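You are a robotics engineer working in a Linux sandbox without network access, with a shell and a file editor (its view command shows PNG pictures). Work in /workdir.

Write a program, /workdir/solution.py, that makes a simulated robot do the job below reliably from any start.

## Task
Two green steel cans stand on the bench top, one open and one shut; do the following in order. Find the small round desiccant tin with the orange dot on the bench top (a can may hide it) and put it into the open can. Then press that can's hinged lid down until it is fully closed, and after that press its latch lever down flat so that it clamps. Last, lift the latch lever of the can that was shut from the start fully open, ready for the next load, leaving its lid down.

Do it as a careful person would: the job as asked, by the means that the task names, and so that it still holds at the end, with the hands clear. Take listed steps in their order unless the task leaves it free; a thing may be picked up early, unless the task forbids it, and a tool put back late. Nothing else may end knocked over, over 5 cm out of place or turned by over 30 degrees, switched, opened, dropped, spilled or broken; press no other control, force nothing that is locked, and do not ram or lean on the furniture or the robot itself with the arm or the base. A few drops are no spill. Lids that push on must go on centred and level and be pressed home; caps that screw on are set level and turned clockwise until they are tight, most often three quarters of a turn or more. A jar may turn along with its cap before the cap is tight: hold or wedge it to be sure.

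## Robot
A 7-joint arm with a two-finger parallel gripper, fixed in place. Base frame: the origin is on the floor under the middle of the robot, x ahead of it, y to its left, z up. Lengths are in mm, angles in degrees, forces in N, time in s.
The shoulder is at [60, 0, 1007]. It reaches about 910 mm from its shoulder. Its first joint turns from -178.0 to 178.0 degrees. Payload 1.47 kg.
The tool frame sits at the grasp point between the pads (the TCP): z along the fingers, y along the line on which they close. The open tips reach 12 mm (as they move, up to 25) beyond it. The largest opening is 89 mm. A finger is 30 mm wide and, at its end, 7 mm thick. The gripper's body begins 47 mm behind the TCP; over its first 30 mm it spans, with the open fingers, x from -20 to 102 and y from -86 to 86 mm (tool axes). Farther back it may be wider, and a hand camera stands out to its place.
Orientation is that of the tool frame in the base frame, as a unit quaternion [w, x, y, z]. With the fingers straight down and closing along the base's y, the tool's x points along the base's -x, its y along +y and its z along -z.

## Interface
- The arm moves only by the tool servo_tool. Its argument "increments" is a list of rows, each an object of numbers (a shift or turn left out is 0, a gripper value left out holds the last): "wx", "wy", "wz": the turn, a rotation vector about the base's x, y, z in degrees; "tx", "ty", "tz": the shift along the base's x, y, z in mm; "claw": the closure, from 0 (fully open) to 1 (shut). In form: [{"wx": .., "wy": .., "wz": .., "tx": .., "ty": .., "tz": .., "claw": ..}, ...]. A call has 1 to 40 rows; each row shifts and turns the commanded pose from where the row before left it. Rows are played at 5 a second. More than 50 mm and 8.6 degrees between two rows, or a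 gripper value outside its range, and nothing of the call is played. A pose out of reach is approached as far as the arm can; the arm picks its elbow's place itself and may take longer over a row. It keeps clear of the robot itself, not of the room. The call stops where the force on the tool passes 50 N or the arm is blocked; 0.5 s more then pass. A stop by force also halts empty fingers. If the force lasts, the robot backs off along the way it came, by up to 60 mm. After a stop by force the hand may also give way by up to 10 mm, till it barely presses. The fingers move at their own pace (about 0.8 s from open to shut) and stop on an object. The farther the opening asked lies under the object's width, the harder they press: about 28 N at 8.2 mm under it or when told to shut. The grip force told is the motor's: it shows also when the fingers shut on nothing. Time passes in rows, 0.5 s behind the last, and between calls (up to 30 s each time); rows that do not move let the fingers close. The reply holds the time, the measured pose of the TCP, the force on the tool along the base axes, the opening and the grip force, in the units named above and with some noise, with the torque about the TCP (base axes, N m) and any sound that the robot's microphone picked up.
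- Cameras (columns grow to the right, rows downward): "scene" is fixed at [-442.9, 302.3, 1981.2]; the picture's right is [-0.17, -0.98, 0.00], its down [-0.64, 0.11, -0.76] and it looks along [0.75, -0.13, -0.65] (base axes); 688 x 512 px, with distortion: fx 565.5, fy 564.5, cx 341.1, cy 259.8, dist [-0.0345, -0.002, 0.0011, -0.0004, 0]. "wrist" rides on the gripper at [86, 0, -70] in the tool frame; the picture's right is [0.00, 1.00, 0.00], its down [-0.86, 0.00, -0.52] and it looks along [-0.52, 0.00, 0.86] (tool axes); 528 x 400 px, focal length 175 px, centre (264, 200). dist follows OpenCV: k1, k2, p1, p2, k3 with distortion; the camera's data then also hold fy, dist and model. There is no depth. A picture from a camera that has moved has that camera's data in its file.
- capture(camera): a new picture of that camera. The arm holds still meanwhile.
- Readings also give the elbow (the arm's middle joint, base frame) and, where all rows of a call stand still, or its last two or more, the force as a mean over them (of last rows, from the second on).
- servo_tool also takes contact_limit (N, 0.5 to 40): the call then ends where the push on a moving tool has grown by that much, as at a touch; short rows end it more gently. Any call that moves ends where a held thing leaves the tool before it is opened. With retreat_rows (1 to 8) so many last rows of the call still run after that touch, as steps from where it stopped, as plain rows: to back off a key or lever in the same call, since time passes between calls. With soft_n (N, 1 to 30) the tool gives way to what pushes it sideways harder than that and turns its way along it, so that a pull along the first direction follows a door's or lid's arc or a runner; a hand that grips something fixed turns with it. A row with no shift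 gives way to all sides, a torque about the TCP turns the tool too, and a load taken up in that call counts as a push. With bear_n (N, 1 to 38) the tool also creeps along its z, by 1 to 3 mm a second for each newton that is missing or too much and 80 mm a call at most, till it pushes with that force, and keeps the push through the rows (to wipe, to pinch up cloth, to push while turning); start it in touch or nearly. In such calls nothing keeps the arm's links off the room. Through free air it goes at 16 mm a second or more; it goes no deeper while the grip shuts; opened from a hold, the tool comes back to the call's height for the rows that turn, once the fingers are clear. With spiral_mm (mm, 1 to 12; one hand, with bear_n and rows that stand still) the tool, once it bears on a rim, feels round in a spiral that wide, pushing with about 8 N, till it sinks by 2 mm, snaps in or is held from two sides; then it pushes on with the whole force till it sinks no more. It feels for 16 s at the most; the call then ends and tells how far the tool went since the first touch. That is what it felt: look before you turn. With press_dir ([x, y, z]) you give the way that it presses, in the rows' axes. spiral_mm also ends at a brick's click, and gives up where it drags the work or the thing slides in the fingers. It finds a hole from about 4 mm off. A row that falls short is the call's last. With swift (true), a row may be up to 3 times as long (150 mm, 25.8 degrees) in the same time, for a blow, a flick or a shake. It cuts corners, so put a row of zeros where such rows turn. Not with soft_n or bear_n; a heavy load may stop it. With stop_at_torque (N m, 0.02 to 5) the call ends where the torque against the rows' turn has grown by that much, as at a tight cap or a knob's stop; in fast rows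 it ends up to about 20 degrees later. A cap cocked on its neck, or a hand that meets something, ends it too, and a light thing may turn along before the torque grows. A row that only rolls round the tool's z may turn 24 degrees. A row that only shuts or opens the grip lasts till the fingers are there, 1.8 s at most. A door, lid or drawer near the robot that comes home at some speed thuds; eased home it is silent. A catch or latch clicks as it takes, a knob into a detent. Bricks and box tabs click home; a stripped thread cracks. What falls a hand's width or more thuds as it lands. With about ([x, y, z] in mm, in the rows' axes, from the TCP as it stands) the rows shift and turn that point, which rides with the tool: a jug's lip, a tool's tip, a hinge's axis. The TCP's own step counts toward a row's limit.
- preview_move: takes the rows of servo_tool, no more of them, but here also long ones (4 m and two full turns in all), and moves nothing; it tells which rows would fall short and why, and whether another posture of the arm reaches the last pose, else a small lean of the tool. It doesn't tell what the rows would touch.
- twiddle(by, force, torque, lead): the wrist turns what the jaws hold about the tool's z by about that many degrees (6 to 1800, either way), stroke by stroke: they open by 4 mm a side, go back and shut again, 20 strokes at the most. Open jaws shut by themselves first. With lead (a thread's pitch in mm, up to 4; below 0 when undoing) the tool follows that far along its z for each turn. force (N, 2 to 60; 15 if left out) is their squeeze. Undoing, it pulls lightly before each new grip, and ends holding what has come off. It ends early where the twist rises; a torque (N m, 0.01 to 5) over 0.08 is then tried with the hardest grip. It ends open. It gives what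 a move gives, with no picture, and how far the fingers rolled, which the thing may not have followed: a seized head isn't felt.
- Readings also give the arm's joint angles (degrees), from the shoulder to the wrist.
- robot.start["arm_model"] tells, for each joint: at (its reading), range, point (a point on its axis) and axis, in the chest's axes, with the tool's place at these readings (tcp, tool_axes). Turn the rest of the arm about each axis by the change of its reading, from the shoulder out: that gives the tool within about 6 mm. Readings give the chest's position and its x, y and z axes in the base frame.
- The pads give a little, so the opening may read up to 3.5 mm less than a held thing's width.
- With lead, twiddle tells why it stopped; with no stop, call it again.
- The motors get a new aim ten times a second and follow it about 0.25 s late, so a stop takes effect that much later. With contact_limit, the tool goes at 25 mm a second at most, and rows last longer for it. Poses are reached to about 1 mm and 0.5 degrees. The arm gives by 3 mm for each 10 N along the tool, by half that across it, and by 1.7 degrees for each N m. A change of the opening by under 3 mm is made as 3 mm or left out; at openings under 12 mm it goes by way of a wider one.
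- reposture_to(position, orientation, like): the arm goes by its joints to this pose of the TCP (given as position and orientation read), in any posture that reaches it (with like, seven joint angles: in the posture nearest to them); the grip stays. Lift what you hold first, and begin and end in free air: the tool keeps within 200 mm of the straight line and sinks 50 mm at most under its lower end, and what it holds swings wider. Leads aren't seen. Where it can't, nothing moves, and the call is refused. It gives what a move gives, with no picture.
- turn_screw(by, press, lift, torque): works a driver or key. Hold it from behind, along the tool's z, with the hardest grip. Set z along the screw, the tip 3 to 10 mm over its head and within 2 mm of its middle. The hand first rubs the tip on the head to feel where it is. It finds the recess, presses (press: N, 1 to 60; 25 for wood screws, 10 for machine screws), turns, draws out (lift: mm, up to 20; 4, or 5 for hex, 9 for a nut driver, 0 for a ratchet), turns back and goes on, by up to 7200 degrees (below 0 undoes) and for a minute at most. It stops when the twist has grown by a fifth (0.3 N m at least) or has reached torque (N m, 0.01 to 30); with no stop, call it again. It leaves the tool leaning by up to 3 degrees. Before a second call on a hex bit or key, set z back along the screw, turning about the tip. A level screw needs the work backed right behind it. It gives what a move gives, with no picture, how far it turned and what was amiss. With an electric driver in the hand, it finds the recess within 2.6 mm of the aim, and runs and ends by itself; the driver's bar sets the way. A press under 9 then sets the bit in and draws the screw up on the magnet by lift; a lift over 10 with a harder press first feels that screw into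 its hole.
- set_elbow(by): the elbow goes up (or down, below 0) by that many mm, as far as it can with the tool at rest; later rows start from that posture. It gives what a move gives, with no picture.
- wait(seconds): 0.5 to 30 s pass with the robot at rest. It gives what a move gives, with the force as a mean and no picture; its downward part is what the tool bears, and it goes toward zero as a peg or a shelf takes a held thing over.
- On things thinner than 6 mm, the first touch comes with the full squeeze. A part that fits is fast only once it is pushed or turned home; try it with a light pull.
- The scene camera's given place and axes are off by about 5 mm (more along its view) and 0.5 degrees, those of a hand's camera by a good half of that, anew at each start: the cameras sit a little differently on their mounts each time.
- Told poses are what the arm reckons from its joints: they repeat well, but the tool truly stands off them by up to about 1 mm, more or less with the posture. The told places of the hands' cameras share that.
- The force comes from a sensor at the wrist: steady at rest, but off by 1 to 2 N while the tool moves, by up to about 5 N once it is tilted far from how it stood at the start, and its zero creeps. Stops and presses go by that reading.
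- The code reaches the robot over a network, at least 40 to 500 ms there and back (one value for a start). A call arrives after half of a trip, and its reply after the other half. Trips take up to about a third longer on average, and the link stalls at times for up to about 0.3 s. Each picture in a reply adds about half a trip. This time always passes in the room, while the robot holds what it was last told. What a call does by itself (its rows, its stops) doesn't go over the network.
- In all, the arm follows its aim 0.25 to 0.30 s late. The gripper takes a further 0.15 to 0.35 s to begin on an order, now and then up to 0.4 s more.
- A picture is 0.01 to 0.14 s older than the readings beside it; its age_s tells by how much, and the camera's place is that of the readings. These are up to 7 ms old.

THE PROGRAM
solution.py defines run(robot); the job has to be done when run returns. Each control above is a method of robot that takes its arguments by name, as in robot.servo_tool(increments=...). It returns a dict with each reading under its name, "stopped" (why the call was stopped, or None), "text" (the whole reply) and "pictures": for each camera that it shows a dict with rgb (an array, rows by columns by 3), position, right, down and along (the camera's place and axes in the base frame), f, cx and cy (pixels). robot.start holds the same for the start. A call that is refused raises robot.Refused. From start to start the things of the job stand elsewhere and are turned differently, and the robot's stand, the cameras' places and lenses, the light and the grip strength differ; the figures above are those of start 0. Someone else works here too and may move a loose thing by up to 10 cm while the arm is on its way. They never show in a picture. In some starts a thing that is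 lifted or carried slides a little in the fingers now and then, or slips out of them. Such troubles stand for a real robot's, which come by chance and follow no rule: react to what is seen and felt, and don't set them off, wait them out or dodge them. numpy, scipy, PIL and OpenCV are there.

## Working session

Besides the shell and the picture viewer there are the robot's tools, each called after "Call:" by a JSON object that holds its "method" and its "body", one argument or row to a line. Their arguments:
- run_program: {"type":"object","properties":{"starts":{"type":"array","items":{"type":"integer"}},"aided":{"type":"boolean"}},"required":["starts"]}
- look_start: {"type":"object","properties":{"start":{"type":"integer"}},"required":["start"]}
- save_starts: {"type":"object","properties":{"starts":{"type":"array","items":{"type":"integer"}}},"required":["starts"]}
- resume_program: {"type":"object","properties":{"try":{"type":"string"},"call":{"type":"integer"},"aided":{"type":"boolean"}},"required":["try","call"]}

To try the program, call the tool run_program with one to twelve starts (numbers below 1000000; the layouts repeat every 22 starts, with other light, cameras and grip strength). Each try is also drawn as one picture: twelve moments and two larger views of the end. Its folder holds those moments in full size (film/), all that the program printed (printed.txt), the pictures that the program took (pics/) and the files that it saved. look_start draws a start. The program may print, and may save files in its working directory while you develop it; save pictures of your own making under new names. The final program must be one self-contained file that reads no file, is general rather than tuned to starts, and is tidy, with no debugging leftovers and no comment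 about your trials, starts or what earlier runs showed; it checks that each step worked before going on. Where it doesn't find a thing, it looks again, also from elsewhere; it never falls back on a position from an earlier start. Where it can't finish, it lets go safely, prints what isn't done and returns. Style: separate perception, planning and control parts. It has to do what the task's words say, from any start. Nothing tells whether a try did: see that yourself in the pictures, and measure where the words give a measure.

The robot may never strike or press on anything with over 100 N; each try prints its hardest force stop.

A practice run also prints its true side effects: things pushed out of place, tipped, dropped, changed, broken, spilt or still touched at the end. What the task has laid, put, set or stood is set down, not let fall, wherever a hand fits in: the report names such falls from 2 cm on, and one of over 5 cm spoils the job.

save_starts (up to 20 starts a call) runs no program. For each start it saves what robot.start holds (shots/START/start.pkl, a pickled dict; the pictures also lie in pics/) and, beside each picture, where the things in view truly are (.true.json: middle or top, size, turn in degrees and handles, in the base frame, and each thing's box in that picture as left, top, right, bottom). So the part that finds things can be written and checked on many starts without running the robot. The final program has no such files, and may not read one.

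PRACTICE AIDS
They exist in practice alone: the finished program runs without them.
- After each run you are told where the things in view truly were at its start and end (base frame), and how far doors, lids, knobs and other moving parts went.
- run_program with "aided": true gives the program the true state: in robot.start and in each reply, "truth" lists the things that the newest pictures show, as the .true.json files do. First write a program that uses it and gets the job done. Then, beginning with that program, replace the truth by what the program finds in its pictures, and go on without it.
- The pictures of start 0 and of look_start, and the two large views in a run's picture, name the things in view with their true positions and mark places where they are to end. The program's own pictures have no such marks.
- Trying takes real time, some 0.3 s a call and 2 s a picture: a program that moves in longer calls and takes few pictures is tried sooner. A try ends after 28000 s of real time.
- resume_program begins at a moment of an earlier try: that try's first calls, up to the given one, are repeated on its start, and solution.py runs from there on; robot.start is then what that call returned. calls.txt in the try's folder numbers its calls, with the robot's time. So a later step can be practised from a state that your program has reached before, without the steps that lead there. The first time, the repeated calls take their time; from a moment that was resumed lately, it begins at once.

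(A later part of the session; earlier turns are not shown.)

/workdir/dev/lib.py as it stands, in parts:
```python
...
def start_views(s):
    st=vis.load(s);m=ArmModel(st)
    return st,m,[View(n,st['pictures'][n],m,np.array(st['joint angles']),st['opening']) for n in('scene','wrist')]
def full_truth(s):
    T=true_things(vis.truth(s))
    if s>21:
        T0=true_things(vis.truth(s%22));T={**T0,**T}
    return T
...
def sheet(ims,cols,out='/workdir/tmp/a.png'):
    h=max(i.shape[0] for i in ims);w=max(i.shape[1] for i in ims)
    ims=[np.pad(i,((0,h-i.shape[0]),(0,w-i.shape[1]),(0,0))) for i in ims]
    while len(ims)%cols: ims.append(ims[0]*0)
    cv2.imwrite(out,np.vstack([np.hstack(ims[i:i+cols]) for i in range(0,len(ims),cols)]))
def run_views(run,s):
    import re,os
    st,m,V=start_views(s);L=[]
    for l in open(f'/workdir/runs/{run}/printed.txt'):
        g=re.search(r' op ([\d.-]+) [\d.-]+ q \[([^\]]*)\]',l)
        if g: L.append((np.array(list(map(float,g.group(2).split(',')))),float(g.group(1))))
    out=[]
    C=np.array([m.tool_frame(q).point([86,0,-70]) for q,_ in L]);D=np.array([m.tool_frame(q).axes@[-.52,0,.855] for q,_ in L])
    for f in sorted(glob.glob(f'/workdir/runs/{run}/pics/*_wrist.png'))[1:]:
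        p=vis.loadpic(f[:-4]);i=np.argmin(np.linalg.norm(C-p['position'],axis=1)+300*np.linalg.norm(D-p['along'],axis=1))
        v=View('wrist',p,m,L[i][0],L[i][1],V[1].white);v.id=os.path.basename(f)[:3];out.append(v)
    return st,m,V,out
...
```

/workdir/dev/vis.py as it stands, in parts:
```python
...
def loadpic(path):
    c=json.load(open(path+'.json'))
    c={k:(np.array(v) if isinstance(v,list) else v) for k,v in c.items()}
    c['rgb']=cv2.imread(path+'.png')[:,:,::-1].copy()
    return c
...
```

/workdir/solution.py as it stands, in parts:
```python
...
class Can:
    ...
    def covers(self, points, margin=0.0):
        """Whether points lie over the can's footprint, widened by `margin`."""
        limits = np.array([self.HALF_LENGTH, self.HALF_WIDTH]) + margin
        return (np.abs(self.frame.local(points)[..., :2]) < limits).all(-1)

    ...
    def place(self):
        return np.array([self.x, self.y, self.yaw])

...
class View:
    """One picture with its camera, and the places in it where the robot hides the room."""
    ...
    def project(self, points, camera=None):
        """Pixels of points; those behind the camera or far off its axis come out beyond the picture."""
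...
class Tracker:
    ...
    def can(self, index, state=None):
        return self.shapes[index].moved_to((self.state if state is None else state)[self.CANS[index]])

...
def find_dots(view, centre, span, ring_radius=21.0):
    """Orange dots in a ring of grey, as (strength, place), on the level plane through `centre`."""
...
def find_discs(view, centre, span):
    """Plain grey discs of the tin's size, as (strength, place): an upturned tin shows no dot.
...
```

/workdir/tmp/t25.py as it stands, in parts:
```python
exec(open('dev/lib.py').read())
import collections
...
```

View /workdir/tmp/a.png

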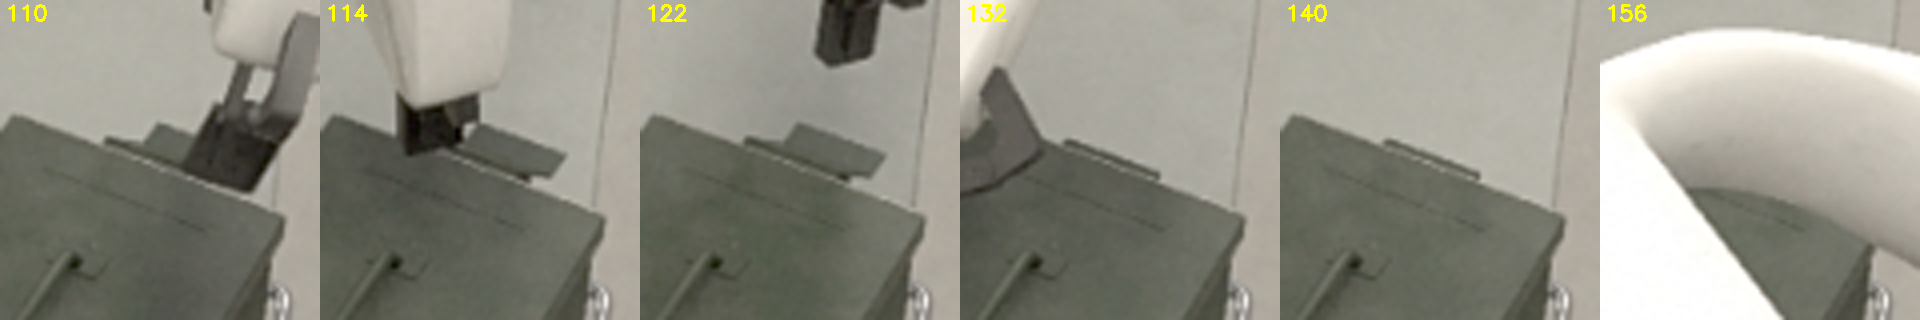

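Call:
{"method": "run_program", "body": {
  "starts": [2013,2014,2015,2016,2017,2018,2019,2020,2021,2022,2023]
}}

```text
start 2013: the program ran to its end; ended at 235 s after 132 calls; force stops 0; side effects: none; picture: runs/048_start2013/film.png
truly, at the start (base frame, mm): orange-dot desiccant tin middle [667.0, -129.0, 887.0], turned 36.0 degrees; can lid middle [454.0, 93.0, 1209.0], turned to 103.0 degrees (shut 0.0, open 103.0); can latch middle [461.0, 62.0, 1401.0], turned to 70.0 degrees (shut 0.0, open 70.0); can latch middle [220.0, 502.0, 1022.0], turned to -0.0 degrees (shut 0.0, open 70.0); waiting unmarked steel can middle [409.0, 283.0, 971.0], turned 13.0 degrees
truly, at the end (base frame, mm): can lid middle [415.0, 269.0, 1066.0], turned to -0.0 degrees (shut 0.0, open 103.0); can latch middle [381.0, 423.0, 1022.0], turned to -0.0 degrees (shut 0.0, open 70.0); can latch middle [194.0, 476.0, 1054.0], turned to 70.0 degrees (shut 0.0, open 70.0); can lid middle [331.0, 614.0, 1066.0], turned to -0.0 degrees (shut 0.0, open 103.0); lot 2210 steel can middle [329.0, 612.0, 971.0], turned 135.0 degrees; waiting unmarked steel can middle [414.0, 271.0, 971.0], turned 12.0 degrees
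truly, parts that move: can lid turns from 0 (shut) to 103 (open) degrees: 103 at the start, -0 to 103 on the way, -0 at the end; can latch turns from 0 (shut) to 70 (open) degrees: 70 at the start, 70 to 70 on the way, 70 at the end; can latch turns from 0 (shut) to 70 (open) degrees: -0 at the start, -0 to -0 on the way, -0 at the end; can lid turns from 0 (shut) to 103 (open) degrees: 103 at the start, 2.4 to 103 on the way, 2.4 at the end; can lid turns from 0 (shut) to 103 (open) degrees: -0 at the start, -0 to 0.4 on the way, -0 at the end; can latch turns from 0 (shut) to 70 (open) degrees: 69.4 at the start, 69.4 to 69.4 on the way, 69.4 at the end; can latch turns from 0 (shut) to 70 (open) degrees: 70 at the start, 70 to 70 on the way, 70 at the end; can latch turns from 0 (shut) to 70 (open) degrees: 70 at the start, 70 to 70 on the way, 70 at the end
While closing that can's lid: the lid stood 12 mm over its shut place
The job is done.

start 2014: the program ran to its end; ended at 201 s after 102 calls; force stops 0; side effects: none; picture: runs/048_start2014/film.png
truly, at the start (base frame, mm): orange-dot desiccant tin middle [842.0, 32.0, 887.0], turned 40.0 degrees; waiting unmarked steel can top [446.0, 189.0, 883.0], turned 58.0 degrees; can lid middle [608.0, 88.0, 1209.0], turned to 103.0 degrees (shut 0.0, open 103.0); can latch middle [635.0, 71.0, 1401.0], turned to 70.0 degrees (shut 0.0, open 70.0); can latch middle [255.0, 467.0, 1022.0], turned to -0.0 degrees (shut 0.0, open 70.0); waiting unmarked steel can middle [442.0, 191.0, 971.0], turned 58.0 degrees
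truly, at the end (base frame, mm): can lid middle [445.0, 190.0, 1066.0], turned to -0.0 degrees (shut 0.0, open 103.0); can latch middle [311.0, 273.0, 1022.0], turned to -0.0 degrees (shut 0.0, open 70.0); can latch middle [229.0, 440.0, 1054.0], turned to 70.0 degrees (shut 0.0, open 70.0); can lid middle [366.0, 578.0, 1066.0], turned to -0.0 degrees (shut 0.0, open 103.0); lot 2210 steel can middle [364.0, 576.0, 971.0], turned 135.0 degrees; waiting unmarked steel can middle [442.0, 191.0, 971.0], turned 58.0 degrees
truly, parts that move: can lid turns from 0 (shut) to 103 (open) degrees: 103 at the start, -0 to 103 on the way, -0 at the end; can latch turns from 0 (shut) to 70 (open) degrees: 70 at the start, 70 to 70 on the way, 70 at the end; can latch turns from 0 (shut) to 70 (open) degrees: -0 at the start, -0 to 70 on the way, 70 at the end; can lid turns from 0 (shut) to 103 (open) degrees: 103 at the start, -0 to 103 on the way, -0 at the end; can lid turns from 0 (shut) to 103 (open) degrees: -0 at the start, -0 to -0 on the way, -0 at the end; bench scale tare button slides from 0 (shut) to 2 (open) mm: -0 at the start, -0 to -0 on the way, -0 at the end; right bench drawer slides from 0 (shut) to 360 (open) mm: 0 at the start, 0 to 0 on the way, 0 at the end; can latch turns from 0 (shut) to 70 (open) degrees: 70 at the start, 46.1 to 70 on the way, 46.1 at the end
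The job is done.

start 2015: the program ran to its end; ended at 208 s after 104 calls; force stops 0; side effects: none; picture: runs/048_start2015/film.png
truly, at the start (base frame, mm): orange-dot desiccant tin middle [727.0, -16.0, 887.0], turned -131.0 degrees; waiting unmarked steel can top [522.0, 209.0, 883.0], turned -153.0 degrees; can lid middle [437.0, 380.0, 1209.0], turned to 103.0 degrees (shut 0.0, open 103.0); can latch middle [422.0, 408.0, 1401.0], turned to 70.0 degrees (shut 0.0, open 70.0); can latch middle [255.0, 467.0, 1022.0], turned to -0.0 degrees (shut 0.0, open 70.0); waiting unmarked steel can middle [524.0, 205.0, 971.0], turned -153.0 degrees
truly, at the end (base frame, mm): can lid middle [523.0, 208.0, 1066.0], turned to -0.0 degrees (shut 0.0, open 103.0); can latch middle [594.0, 67.0, 1022.0], turned to 0.0 degrees (shut 0.0, open 70.0); can latch middle [228.0, 443.0, 1054.0], turned to 70.0 degrees (shut 0.0, open 70.0); can lid middle [366.0, 580.0, 1066.0], turned to -0.0 degrees (shut 0.0, open 103.0); lot 2210 steel can middle [364.0, 578.0, 971.0], turned 135.0 degrees; waiting unmarked steel can middle [524.0, 205.0, 971.0], turned -153.0 degrees
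truly, parts that move: can lid turns from 0 (shut) to 103 (open) degrees: 103 at the start, -0 to 103 on the way, -0 at the end; can latch turns from 0 (shut) to 70 (open) degrees: 70 at the start, 70 to 70 on the way, 70 at the end; can latch turns from 0 (shut) to 70 (open) degrees: -0 at the start, -0 to -0 on the way, -0 at the end; can lid turns from 0 (shut) to 103 (open) degrees: 103 at the start, -0 to 103 on the way, -0 at the end; can lid turns from 0 (shut) to 103 (open) degrees: -0 at the start, -0 to -0 on the way, -0 at the end; right bench drawer slides from 0 (shut) to 360 (open) mm: 0 at the start, 0 to 0 on the way, 0 at the end; can latch turns from 0 (shut) to 70 (open) degrees: 69 at the start, 69 to 69 on the way, 69 at the end; can latch turns from 0 (shut) to 70 (open) degrees: 48.1 at the start, 0 to 48.1 on the way, 0 at the end
The job is done.

start 2016: the program ran to its end; ended at 180 s after 93 calls; force stops 0; side effects: none; picture: runs/048_start2016/film.png
truly, at the start (base frame, mm): orange-dot desiccant tin middle [629.0, -66.0, 887.0], turned 66.0 degrees; waiting unmarked steel can top [370.0, 233.0, 883.0], turned 160.0 degrees; can lid middle [434.0, 412.0, 1209.0], turned to 103.0 degrees (shut 0.0, open 103.0); can latch middle [445.0, 442.0, 1401.0], turned to 70.0 degrees (shut 0.0, open 70.0); can latch middle [184.0, 467.0, 1022.0], turned to -0.0 degrees (shut 0.0, open 70.0); waiting unmarked steel can middle [368.0, 228.0, 971.0], turned 160.0 degrees
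truly, at the end (base frame, mm): can lid middle [369.0, 231.0, 1066.0], turned to -0.0 degrees (shut 0.0, open 103.0); can latch middle [316.0, 83.0, 1022.0], turned to -0.0 degrees (shut 0.0, open 70.0); can latch middle [158.0, 441.0, 1054.0], turned to 69.8 degrees (shut 0.0, open 70.0); can lid middle [296.0, 579.0, 1066.0], turned to -0.0 degrees (shut 0.0, open 103.0); lot 2210 steel can middle [294.0, 577.0, 971.0], turned 135.0 degrees; waiting unmarked steel can middle [368.0, 228.0, 971.0], turned 160.0 degrees
truly, parts that move: can lid turns from 0 (shut) to 103 (open) degrees: 103 at the start, -0 to 103 on the way, -0 at the end; can latch turns from 0 (shut) to 70 (open) degrees: 70 at the start, 70 to 70 on the way, 70 at the end; can latch turns from 0 (shut) to 70 (open) degrees: -0 at the start, -0 to 70 on the way, 69.8 at the end; can lid turns from 0 (shut) to 103 (open) degrees: 103 at the start, -0 to 103 on the way, -0 at the end; can lid turns from 0 (shut) to 103 (open) degrees: -0 at the start, -0 to 0.4 on the way, -0 at the end; right bench drawer slides from 0 (shut) to 360 (open) mm: 0 at the start, 0 to 0 on the way, 0 at the end; can latch turns from 0 (shut) to 70 (open) degrees: 70 at the start, 70 to 70 on the way, 70 at the end; can latch turns from 0 (shut) to 70 (open) degrees: 69.1 at the start, 69.1 to 69.1 on the way, 69.1 at the end
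The job is done.

start 2017: the program ran to its end; ended at 207 s after 106 calls; force stops 0; side effects: none; picture: runs/048_start2017/film.png
truly, at the start (base frame, mm): orange-dot desiccant tin middle [808.0, -44.0, 887.0], turned 105.0 degrees; waiting unmarked steel can top [380.0, 238.0, 883.0], turned 63.0 degrees; can lid middle [550.0, 153.0, 1209.0], turned to 103.0 degrees (shut 0.0, open 103.0); can latch middle [578.0, 139.0, 1401.0], turned to 70.0 degrees (shut 0.0, open 70.0); can latch middle [184.0, 467.0, 1022.0], turned to -0.0 degrees (shut 0.0, open 70.0); waiting unmarked steel can middle [376.0, 240.0, 971.0], turned 63.0 degrees
truly, at the end (base frame, mm): can lid middle [378.0, 239.0, 1066.0], turned to -0.0 degrees (shut 0.0, open 103.0); can latch middle [237.0, 309.0, 1022.0], turned to -0.0 degrees (shut 0.0, open 70.0); can latch middle [158.0, 441.0, 1054.0], turned to 70.0 degrees (shut 0.0, open 70.0); can lid middle [296.0, 579.0, 1066.0], turned to -0.0 degrees (shut 0.0, open 103.0); lot 2210 steel can middle [294.0, 577.0, 971.0], turned 135.0 degrees; waiting unmarked steel can middle [375.0, 240.0, 971.0], turned 64.0 degrees
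truly, parts that move: can lid turns from 0 (shut) to 103 (open) degrees: 103 at the start, -0 to 103 on the way, -0 at the end; can latch turns from 0 (shut) to 70 (open) degrees: 70 at the start, 70 to 70 on the way, 70 at the end; can latch turns from 0 (shut) to 70 (open) degrees: -0 at the start, -0 to 0.1 on the way, 0.1 at the end; can lid turns from 0 (shut) to 103 (open) degrees: 103 at the start, -0 to 103 on the way, -0 at the end; can lid turns from 0 (shut) to 103 (open) degrees: -0 at the start, -0 to 0.2 on the way, -0 at the end; emergency stop slides from 0 (shut) to 8 (open) mm: 0 at the start, 0 to 0 on the way, 0 at the end; can latch turns from 0 (shut) to 70 (open) degrees: 70 at the start, 44.9 to 70 on the way, 44.9 at the end; right bench drawer slides from 0 (shut) to 360 (open) mm: 0 at the start, 0 to 0 on the way, 0 at the end
The job is done.

start 2018: the program ran to its end; ended at 208 s after 109 calls; force stops 0; side effects: none; picture: runs/048_start2018/film.png
truly, at the start (base frame, mm): orange-dot desiccant tin middle [704.0, -74.0, 887.0], turned 116.0 degrees; waiting unmarked steel can top [580.0, 115.0, 883.0], turned 6.0 degrees; can lid middle [600.0, -75.0, 1209.0], turned to 103.0 degrees (shut 0.0, open 103.0); can latch middle [604.0, -106.0, 1401.0], turned to 70.0 degrees (shut 0.0, open 70.0); can latch middle [255.0, 467.0, 1022.0], turned to -0.0 degrees (shut 0.0, open 70.0); waiting unmarked steel can middle [579.0, 119.0, 971.0], turned 6.0 degrees
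truly, at the end (base frame, mm): can lid middle [580.0, 117.0, 1066.0], turned to -0.0 degrees (shut 0.0, open 103.0); can latch middle [563.0, 273.0, 1022.0], turned to -0.0 degrees (shut 0.0, open 70.0); can latch middle [228.0, 442.0, 1054.0], turned to 69.9 degrees (shut 0.0, open 70.0); can lid middle [366.0, 579.0, 1066.0], turned to -0.0 degrees (shut 0.0, open 103.0); lot 2210 steel can middle [364.0, 577.0, 971.0], turned 135.0 degrees
truly, parts that move: can lid turns from 0 (shut) to 103 (open) degrees: 103 at the start, -0 to 103 on the way, -0 at the end; can latch turns from 0 (shut) to 70 (open) degrees: 70 at the start, 70 to 70 on the way, 70 at the end; can latch turns from 0 (shut) to 70 (open) degrees: -0 at the start, -0 to -0 on the way, -0 at the end; can lid turns from 0 (shut) to 103 (open) degrees: 103 at the start, 103 to 103 on the way, 103 at the end; can lid turns from 0 (shut) to 103 (open) degrees: -0 at the start, -0 to 0.3 on the way, -0 at the end; right bench drawer slides from 0 (shut) to 360 (open) mm: 0 at the start, 0 to 0 on the way, 0 at the end; can latch turns from 0 (shut) to 70 (open) degrees: 68.5 at the start, 68.5 to 68.5 on the way, 68.5 at the end; can lid turns from 0 (shut) to 103 (open) degrees: -0 at the start, -0 to -0 on the way, -0 at the end
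The job is done.

start 2019: the program ran to its end; ended at 188 s after 99 calls; force stops 0; side effects: none; picture: runs/048_start2019/film.png
truly, at the start (base frame, mm): orange-dot desiccant tin middle [687.0, 117.0, 887.0], turned -163.0 degrees; waiting unmarked steel can top [464.0, 206.0, 883.0], turned -176.0 degrees; can lid middle [452.0, 397.0, 1209.0], turned to 103.0 degrees (shut 0.0, open 103.0); can latch middle [450.0, 428.0, 1401.0], turned to 70.0 degrees (shut 0.0, open 70.0); can latch middle [220.0, 502.0, 1022.0], turned to -0.0 degrees (shut 0.0, open 70.0); waiting unmarked steel can middle [464.0, 202.0, 971.0], turned -176.0 degrees
truly, at the end (base frame, mm): can lid middle [464.0, 205.0, 1066.0], turned to -0.0 degrees (shut 0.0, open 103.0); can latch middle [474.0, 47.0, 1022.0], turned to -0.0 degrees (shut 0.0, open 70.0); can latch middle [193.0, 477.0, 1054.0], turned to 70.0 degrees (shut 0.0, open 70.0); can lid middle [331.0, 614.0, 1066.0], turned to -0.0 degrees (shut 0.0, open 103.0); lot 2210 steel can middle [329.0, 613.0, 971.0], turned 135.0 degrees
truly, parts that move: can lid turns from 0 (shut) to 103 (open) degrees: 103 at the start, -0 to 103 on the way, -0 at the end; can latch turns from 0 (shut) to 70 (open) degrees: 70 at the start, 70 to 70 on the way, 70 at the end; can latch turns from 0 (shut) to 70 (open) degrees: -0 at the start, -0 to 0.1 on the way, 0.1 at the end; can lid turns from 0 (shut) to 103 (open) degrees: 103 at the start, -0 to 103 on the way, -0 at the end; can lid turns from 0 (shut) to 103 (open) degrees: -0 at the start, -0 to 0.5 on the way, -0 at the end; right bench drawer slides from 0 (shut) to 360 (open) mm: 0 at the start, 0 to 0 on the way, 0 at the end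; can latch turns from 0 (shut) to 70 (open) degrees: 68.9 at the start, 68.9 to 68.9 on the way, 68.9 at the end; can latch turns from 0 (shut) to 70 (open) degrees: 45.7 at the start, -0 to 45.7 on the way, -0 at the end
The job is done.

start 2020: the program ran to its end; ended at 207 s after 113 calls; force stops 0; side effects: none; picture: runs/048_start2020/film.png
truly, at the start (base frame, mm): orange-dot desiccant tin middle [773.0, -21.0, 887.0], turned -115.0 degrees; waiting unmarked steel can top [440.0, 317.0, 883.0], turned -48.0 degrees; can lid middle [298.0, 190.0, 1209.0], turned to 103.0 degrees (shut 0.0, open 103.0); can latch middle [274.0, 169.0, 1401.0], turned to 70.0 degrees (shut 0.0, open 70.0); can latch middle [326.0, 467.0, 1022.0], turned to -0.0 degrees (shut 0.0, open 70.0); waiting unmarked steel can middle [443.0, 320.0, 971.0], turned -48.0 degrees
truly, at the end (base frame, mm): can lid middle [442.0, 317.0, 1066.0], turned to -0.0 degrees (shut 0.0, open 103.0); can latch middle [560.0, 422.0, 1022.0], turned to -0.0 degrees (shut 0.0, open 70.0); can latch middle [300.0, 440.0, 1053.0], turned to 69.3 degrees (shut 0.0, open 70.0); waiting unmarked steel can middle [444.0, 319.0, 971.0], turned -49.0 degrees; can lid middle [437.0, 578.0, 1066.0], turned to -0.0 degrees (shut 0.0, open 103.0); lot 2210 steel can middle [435.0, 576.0, 971.0], turned 135.0 degrees
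truly, parts that move: can lid turns from 0 (shut) to 103 (open) degrees: 103 at the start, -0 to 103 on the way, -0 at the end; can latch turns from 0 (shut) to 70 (open) degrees: 70 at the start, 70 to 70 on the way, 70 at the end; can latch turns from 0 (shut) to 70 (open) degrees: -0 at the start, -0 to -0 on the way, -0 at the end; can lid turns from 0 (shut) to 103 (open) degrees: 103 at the start, -0 to 103 on the way, -0 at the end; can lid turns from 0 (shut) to 103 (open) degrees: -0 at the start, -0 to -0 on the way, -0 at the end; right bench drawer slides from 0 (shut) to 360 (open) mm: 0 at the start, 0 to 0 on the way, 0 at the end; can latch turns from 0 (shut) to 70 (open) degrees: 67.7 at the start, 67.7 to 67.7 on the way, 67.7 at the end; can latch turns from 0 (shut) to 70 (open) degrees: 46.6 at the start, 0 to 46.6 on the way, -0 at the end
The job is done.

start 2021: the program ran to its end; ended at 218 s after 114 calls; force stops 0; side effects: none; picture: runs/048_start2021/film.png
truly, at the start (base frame, mm): orange-dot desiccant tin middle [832.0, -124.0, 887.0], turned -57.0 degrees; can lid middle [570.0, 40.0, 1209.0], turned to 103.0 degrees (shut 0.0, open 103.0); can latch middle [575.0, 9.0, 1401.0], turned to 70.0 degrees (shut 0.0, open 70.0); can latch middle [290.0, 502.0, 1022.0], turned to -0.0 degrees (shut 0.0, open 70.0); waiting unmarked steel can middle [533.0, 231.0, 971.0], turned 11.0 degrees
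truly, at the end (base frame, mm): can lid middle [534.0, 229.0, 1066.0], turned to -0.0 degrees (shut 0.0, open 103.0); can latch middle [504.0, 384.0, 1022.0], turned to -0.0 degrees (shut 0.0, open 70.0); can latch middle [264.0, 477.0, 1054.0], turned to 70.0 degrees (shut 0.0, open 70.0); can lid middle [402.0, 614.0, 1066.0], turned to -0.0 degrees (shut 0.0, open 103.0); lot 2210 steel can middle [400.0, 613.0, 971.0], turned 135.0 degrees; waiting unmarked steel can middle [533.0, 231.0, 971.0], turned 11.0 degrees
truly, parts that move: can lid turns from 0 (shut) to 103 (open) degrees: 103 at the start, 103 to 103 on the way, 103 at the end; can latch turns from 0 (shut) to 70 (open) degrees: 70 at the start, 70 to 70 on the way, 70 at the end; can latch turns from 0 (shut) to 70 (open) degrees: -0 at the start, -0 to 70 on the way, 70 at the end; can lid turns from 0 (shut) to 103 (open) degrees: 103 at the start, -0 to 103 on the way, -0 at the end; can lid turns from 0 (shut) to 103 (open) degrees: -0 at the start, -0 to 0.8 on the way, -0 at the end; bench scale tare button slides from 0 (shut) to 2 (open) mm: -0 at the start, -0 to -0 on the way, -0 at the end; can latch turns from 0 (shut) to 70 (open) degrees: 70 at the start, 43.9 to 70 on the way, 43.9 at the end; can latch turns from 0 (shut) to 70 (open) degrees: 69.3 at the start, 69.3 to 69.3 on the way, 69.3 at the end
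The job is done.

start 2022: the program ran to its end; ended at 227 s after 115 calls; force stops 0; side effects: none; picture: runs/048_start2022/film.png
truly, at the start (base frame, mm): orange-dot desiccant tin middle [699.0, -141.0, 887.0], turned -68.0 degrees; can lid middle [342.0, 279.0, 1209.0], turned to 103.0 degrees (shut 0.0, open 103.0); can latch middle [315.0, 296.0, 1401.0], turned to 70.0 degrees (shut 0.0, open 70.0); can latch middle [326.0, 396.0, 1022.0], turned to -0.0 degrees (shut 0.0, open 70.0); waiting unmarked steel can middle [505.0, 172.0, 971.0], turned -123.0 degrees
truly, at the end (base frame, mm): can lid middle [502.0, 173.0, 1066.0], turned to -0.0 degrees (shut 0.0, open 103.0); can latch middle [633.0, 85.0, 1022.0], turned to -0.0 degrees (shut 0.0, open 70.0); can latch middle [300.0, 370.0, 1054.0], turned to 70.0 degrees (shut 0.0, open 70.0); can lid middle [437.0, 508.0, 1066.0], turned to -0.0 degrees (shut 0.0, open 103.0); lot 2210 steel can middle [435.0, 506.0, 971.0], turned 135.0 degrees; waiting unmarked steel can middle [504.0, 171.0, 971.0], turned -124.0 degrees; bench scale tare button middle [206.0, 729.0, 944.0], slid to -0.0 (shut 0.0, open 2.0)
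truly, parts that move: can lid turns from 0 (shut) to 103 (open) degrees: 103 at the start, -0 to 103 on the way, -0 at the end; can latch turns from 0 (shut) to 70 (open) degrees: 70 at the start, 70 to 70 on the way, 70 at the end; can latch turns from 0 (shut) to 70 (open) degrees: -0 at the start, -0 to 70 on the way, 70 at the end; can lid turns from 0 (shut) to 103 (open) degrees: 103 at the start, -0 to 103 on the way, -0 at the end; can lid turns from 0 (shut) to 103 (open) degrees: -0 at the start, -0 to 0.4 on the way, -0 at the end; bench scale tare button slides from 0 (shut) to 2 (open) mm: -0 at the start, -0 to -0 on the way, -0 at the end; right bench drawer slides from 0 (shut) to 360 (open) mm: 0 at the start, 0 to 0 on the way, 0 at the end; can latch turns from 0 (shut) to 70 (open) degrees: 70 at the start, 70 to 70 on the way, 70 at the end
The job is done.

start 2023: the program ran to its end; ended at 191 s after 100 calls; force stops 0; side effects: none; picture: runs/048_start2023/film.png
truly, at the start (base frame, mm): orange-dot desiccant tin middle [587.0, -18.0, 887.0], turned -7.0 degrees; waiting unmarked steel can top [438.0, 214.0, 883.0], turned 55.0 degrees; can lid middle [595.0, 105.0, 1209.0], turned to 103.0 degrees (shut 0.0, open 103.0); can latch middle [621.0, 87.0, 1401.0], turned to 70.0 degrees (shut 0.0, open 70.0); can latch middle [255.0, 467.0, 1022.0], turned to -0.0 degrees (shut 0.0, open 70.0); waiting unmarked steel can middle [435.0, 216.0, 971.0], turned 55.0 degrees
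truly, at the end (base frame, mm): can lid middle [437.0, 215.0, 1066.0], turned to -0.0 degrees (shut 0.0, open 103.0); can latch middle [307.0, 304.0, 1022.0], turned to -0.0 degrees (shut 0.0, open 70.0); can latch middle [229.0, 442.0, 1054.0], turned to 70.0 degrees (shut 0.0, open 70.0); can lid middle [367.0, 579.0, 1066.0], turned to -0.0 degrees (shut 0.0, open 103.0); lot 2210 steel can middle [365.0, 577.0, 971.0], turned 135.0 degrees; waiting unmarked steel can middle [435.0, 216.0, 971.0], turned 55.0 degrees; bench scale tare button middle [135.0, 800.0, 944.0], slid to -0.0 (shut 0.0, open 2.0)
truly, parts that move: can lid turns from 0 (shut) to 103 (open) degrees: 103 at the start, -0 to 103 on the way, -0 at the end; can latch turns from 0 (shut) to 70 (open) degrees: 70 at the start, 70 to 70 on the way, 70 at the end; can latch turns from 0 (shut) to 70 (open) degrees: -0 at the start, -0 to -0 on the way, -0 at the end; can lid turns from 0 (shut) to 103 (open) degrees: 103 at the start, -0 to 103 on the way, -0 at the end; can lid turns from 0 (shut) to 103 (open) degrees: -0 at the start, -0 to -0 on the way, -0 at the end; bench scale tare button slides from 0 (shut) to 2 (open) mm: -0 at the start, -0 to -0 on the way, -0 at the end; right bench drawer slides from 0 (shut) to 360 (open) mm: 0 at the start, 0 to 0 on the way, 0 at the end; can latch turns from 0 (shut) to 70 (open) degrees: 69.1 at the start, 69.1 to 69.1 on the way, 69.1 at the end
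The job is done.
```

```bash
cd /workdir && md5sum solution.py tmp/final_v2.py runs/047_start2002/solution.py runs/048_start2023/solution.py && grep -nE "open\(|pickle|truth|import |TODO|trial|start [0-9]" solution.py; cat > tmp/t26.py <<'E'
exec(open('dev/lib.py').read())
ims=[]
for run in sorted(glob.glob('runs/04[78]_start*')):
    s=int(run.split('start')[1]);st,m,V=start_views(s%22);can=full_truth(s%22)['open'];last=None
    for f in sorted(glob.glob(run+'/pics/*_wrist.png')):
        p=vis.loadpic(f[:-4])
        if np.linalg.norm(np.array(p['position'][:2])-can.place[:2])>260: continue
        v=View('wrist',p,m,np.array(st['joint angles']),88);c=np.r_[can.place[:2],894]
        hit=[x for _,x in find_dots(v,c,180)+[d for d in find_discs(v,c,180) if d[0]>.55] if can.covers(x)]
        if hit: last=f,v.project(hit[0][None])[0].astype(int)
    im=np.zeros((240,264,3),np.uint8)
    if last: im=(255*(cv2.resize(cv2.imread(last[0])[:360,66:462],(264,240),interpolation=cv2.INTER_AREA)/255.)**.7).astype(np.uint8)
    cv2.putText(im,str(s),(5,20),0,.6,(0,255,255),2);ims.append(im)
sheet(ims,6)
E
python3 tmp/t26.py
```

```text
8037f44be598e778b647a9d7384db8f9  solution.py
8037f44be598e778b647a9d7384db8f9  tmp/final_v2.py
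8037f44be598e778b647a9d7384db8f9  runs/047_start2002/solution.py
8037f44be598e778b647a9d7384db8f9  runs/048_start2023/solution.py
6:from copy import deepcopy
7:from dataclasses import dataclass, replace
8:from types import SimpleNamespace
10:import cv2
11:import numpy as np
12:from scipy import ndimage
13:from scipy.spatial.transform import Rotation
Traceback (most recent call last):
  File "/workdir/tmp/t26.py", line 8, in <module>
    v=View('wrist',p,m,np.array(st['joint angles']),88);c=np.r_[can.place[:2],894]
  File "<string>", line 419, in __init__
  File "<string>", line 472, in _light_grey
    return _quantile_unchecked(
        a, q, axis, out, overwrite_input, method, keepdims, weights)
    return _ureduce(a,
                    func=_quantile_ureduce_func,
    ...<5 lines>...
                    overwrite_input=overwrite_input,
                    method=method)
    r = func(a, **kwargs)
    result = _quantile(arr,
                       quantiles=q,
    ...<2 lines>...
                       out=out,
                       weights=wgt)
    slices_having_nans = np.isnan(arr[-1, ...])
                                  ~~~^^^^^^^^^
IndexError: index -1 is out of bounds for axis 0 with size 0
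```

View /workdir/tmp/a.png

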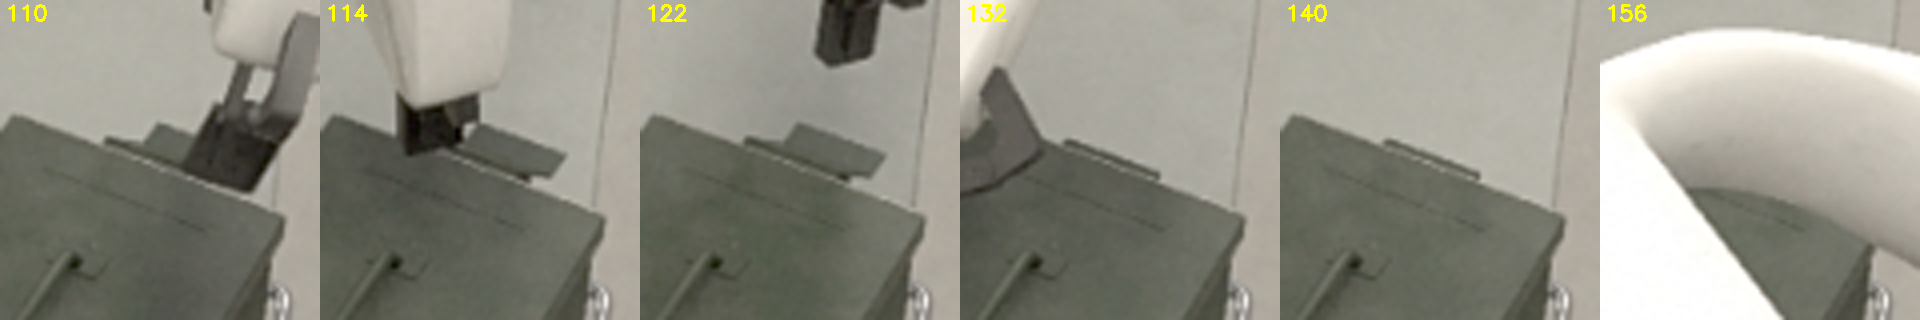

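```bash
cd /workdir && md5sum solution.py tmp/final_v2.py && wc -l solution.py && cat tmp/t26.py && grep -n "class View" -A45 solution.py | head -90
```

```text
8037f44be598e778b647a9d7384db8f9  solution.py
8037f44be598e778b647a9d7384db8f9  tmp/final_v2.py
2106 solution.py
exec(open('dev/lib.py').read())
ims=[]
for run in sorted(glob.glob('runs/04[78]_start*')):
    s=int(run.split('start')[1]);st,m,V=start_views(s%22);can=full_truth(s%22)['open'];last=None
    for f in sorted(glob.glob(run+'/pics/*_wrist.png')):
        p=vis.loadpic(f[:-4])
        if np.linalg.norm(np.array(p['position'][:2])-can.place[:2])>260: continue
        v=View('wrist',p,m,np.array(st['joint angles']),88);c=np.r_[can.place[:2],894]
        hit=[x for _,x in find_dots(v,c,180)+[d for d in find_discs(v,c,180) if d[0]>.55] if can.covers(x)]
        if hit: last=f,v.project(hit[0][None])[0].astype(int)
    im=np.zeros((240,264,3),np.uint8)
    if last: im=(255*(cv2.resize(cv2.imread(last[0])[:360,66:462],(264,240),interpolation=cv2.INTER_AREA)/255.)**.7).astype(np.uint8)
    cv2.putText(im,str(s),(5,20),0,.6,(0,255,255),2);ims.append(im)
sheet(ims,6)
406:class View:
407-    """One picture with its camera, and the places in it where the robot hides the room."""
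408-    MASK_STEP = 4
409-
410-    def __init__(self, name, picture, model, posture, opening, white=None):
411-        """`white` is the colour of light grey in this camera; if not given it is taken from the picture."""
412-        self.name = name
413-        self.told = self.camera = camera_pose(picture)
414-        self.focal = np.array([picture["f"], picture.get("fy", picture["f"])], float)
415-        self.centre = np.array([picture["cx"], picture["cy"]], float)
416-        self.distortion = np.array(picture.get("dist", np.zeros(5)), float)
417-        self.size = np.array(picture["rgb"].shape[1::-1])
418-        self.free = self._free_of_robot(model, posture, opening)
419-        self.white = self._light_grey(picture["rgb"]) if white is None else white
420-        self.rgb = (picture["rgb"] / self.white).astype(np.float32)
421-        self.grey = cv2.GaussianBlur(self.rgb.mean(2), (0, 0), 0.7)
422-        self.paint = self._paint()
423-        self.darkness = np.maximum(self.paint, np.tanh((0.36 - self.grey) / 0.08))
424-
425-    def project(self, points, camera=None):
426-        """Pixels of points; those behind the camera or far off its axis come out beyond the picture."""
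427-        local = (camera or self.camera).local(points)
428-        depth = np.maximum(local[..., 2], np.linalg.norm(local[..., :2], axis=-1) / 2.5 + 1e-6)
429-        x, y = local[..., 0] / depth, local[..., 1] / depth
430-        k1, k2, p1, p2, k3 = self.distortion
431-        r2 = x * x + y * y
432-        limited = np.minimum(r2, 2.0)
433-        scale = 1 + limited * (k1 + limited * (k2 + limited * k3))
434-        bent = np.stack([x * scale + 2 * p1 * x * y + p2 * (r2 + 2 * x * x),
435-                         y * scale + 2 * p2 * x * y + p1 * (r2 + 2 * y * y)], -1)
436-        return bent * self.focal + self.centre
437-
438-    def rays(self, pixels):
439-        """Unit directions through pixels."""
440-        plane = ((np.asarray(pixels, float) - self.centre) / self.focal).reshape(-1, 1, 2)
441-        if self.distortion.any() and len(plane):
442-            plane = cv2.undistortPoints(plane, np.eye(3), self.distortion)
443-        local = np.concatenate([plane[:, 0], np.ones((len(plane), 1))], 1)
444-        return unit(local @ self.camera.axes.T).reshape(np.shape(pixels)[:-1] + (3,))
445-
446-    def grid(self, step):
447-        columns, rows = (np.arange(step / 2 - 0.5, extent, step) for extent in self.size)
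448-        return np.stack(np.meshgrid(columns, rows), -1)
449-
450-    def shows(self, pixels, border=2):
451-        """Whether pixels lie in the picture and clear of the robot."""
```

```bash
cd /workdir && rm -f tmp/a.png && sed -i "s/np.array(st\['joint angles'\]),88)/np.array(st['joint angles']),88,V[1].white)/" tmp/t26.py && timeout 550 python3 tmp/t26.py; ls -la tmp/a.png
```

```text
-rw-r--r-- 1 agent agent 2382818 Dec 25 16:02 tmp/a.png
```

View /workdir/tmp/a.png

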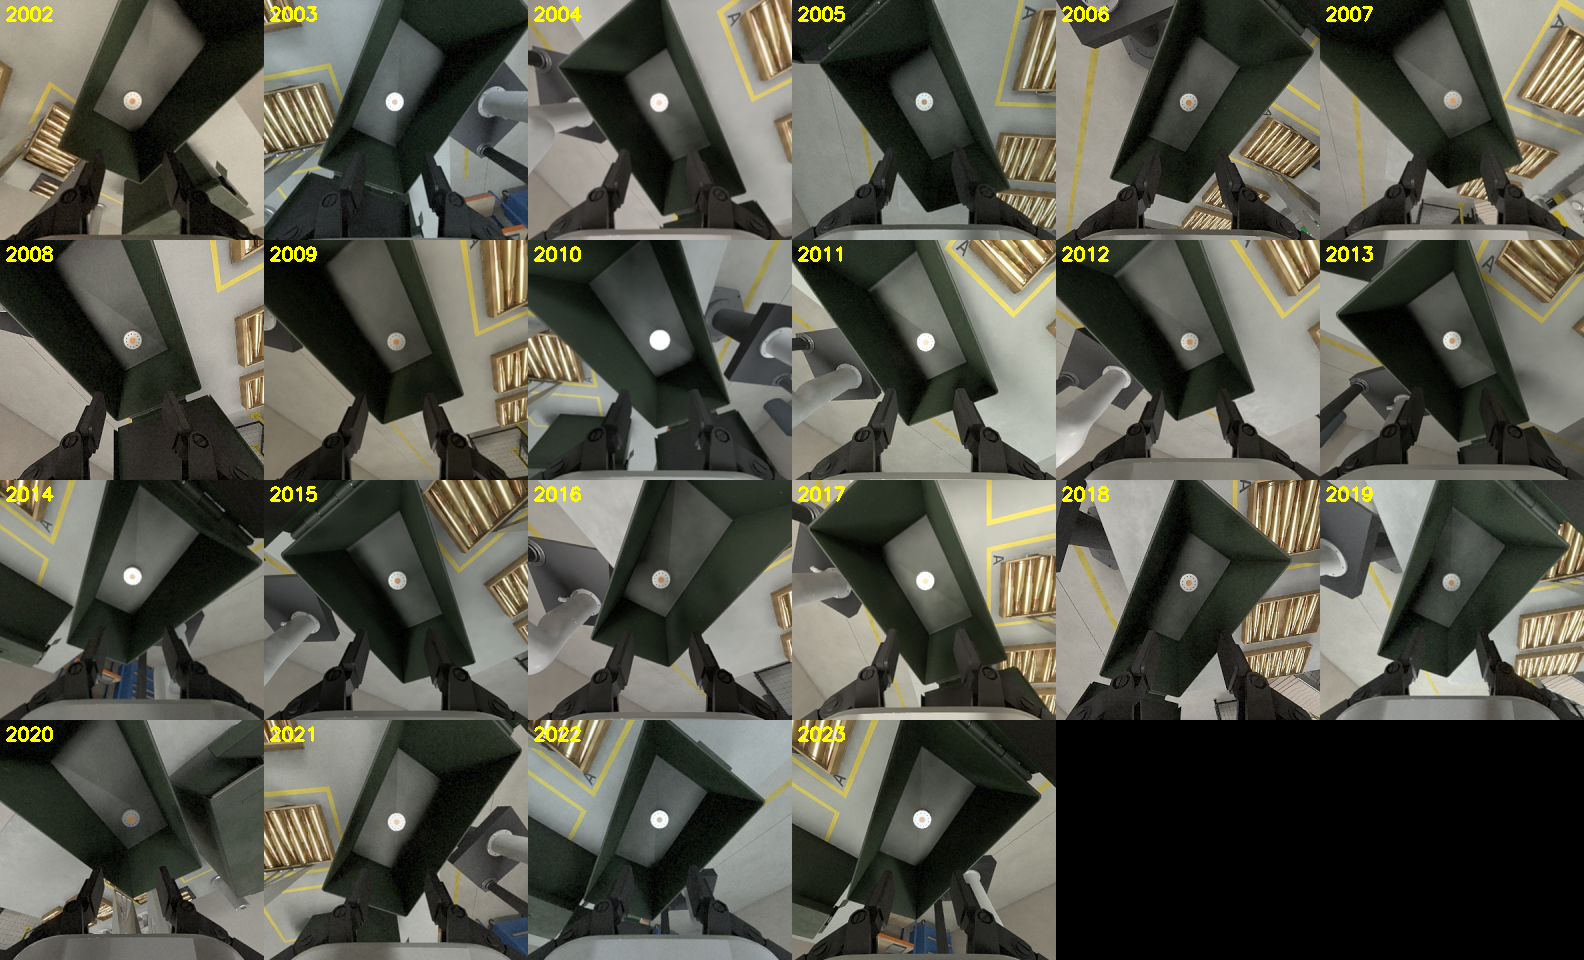

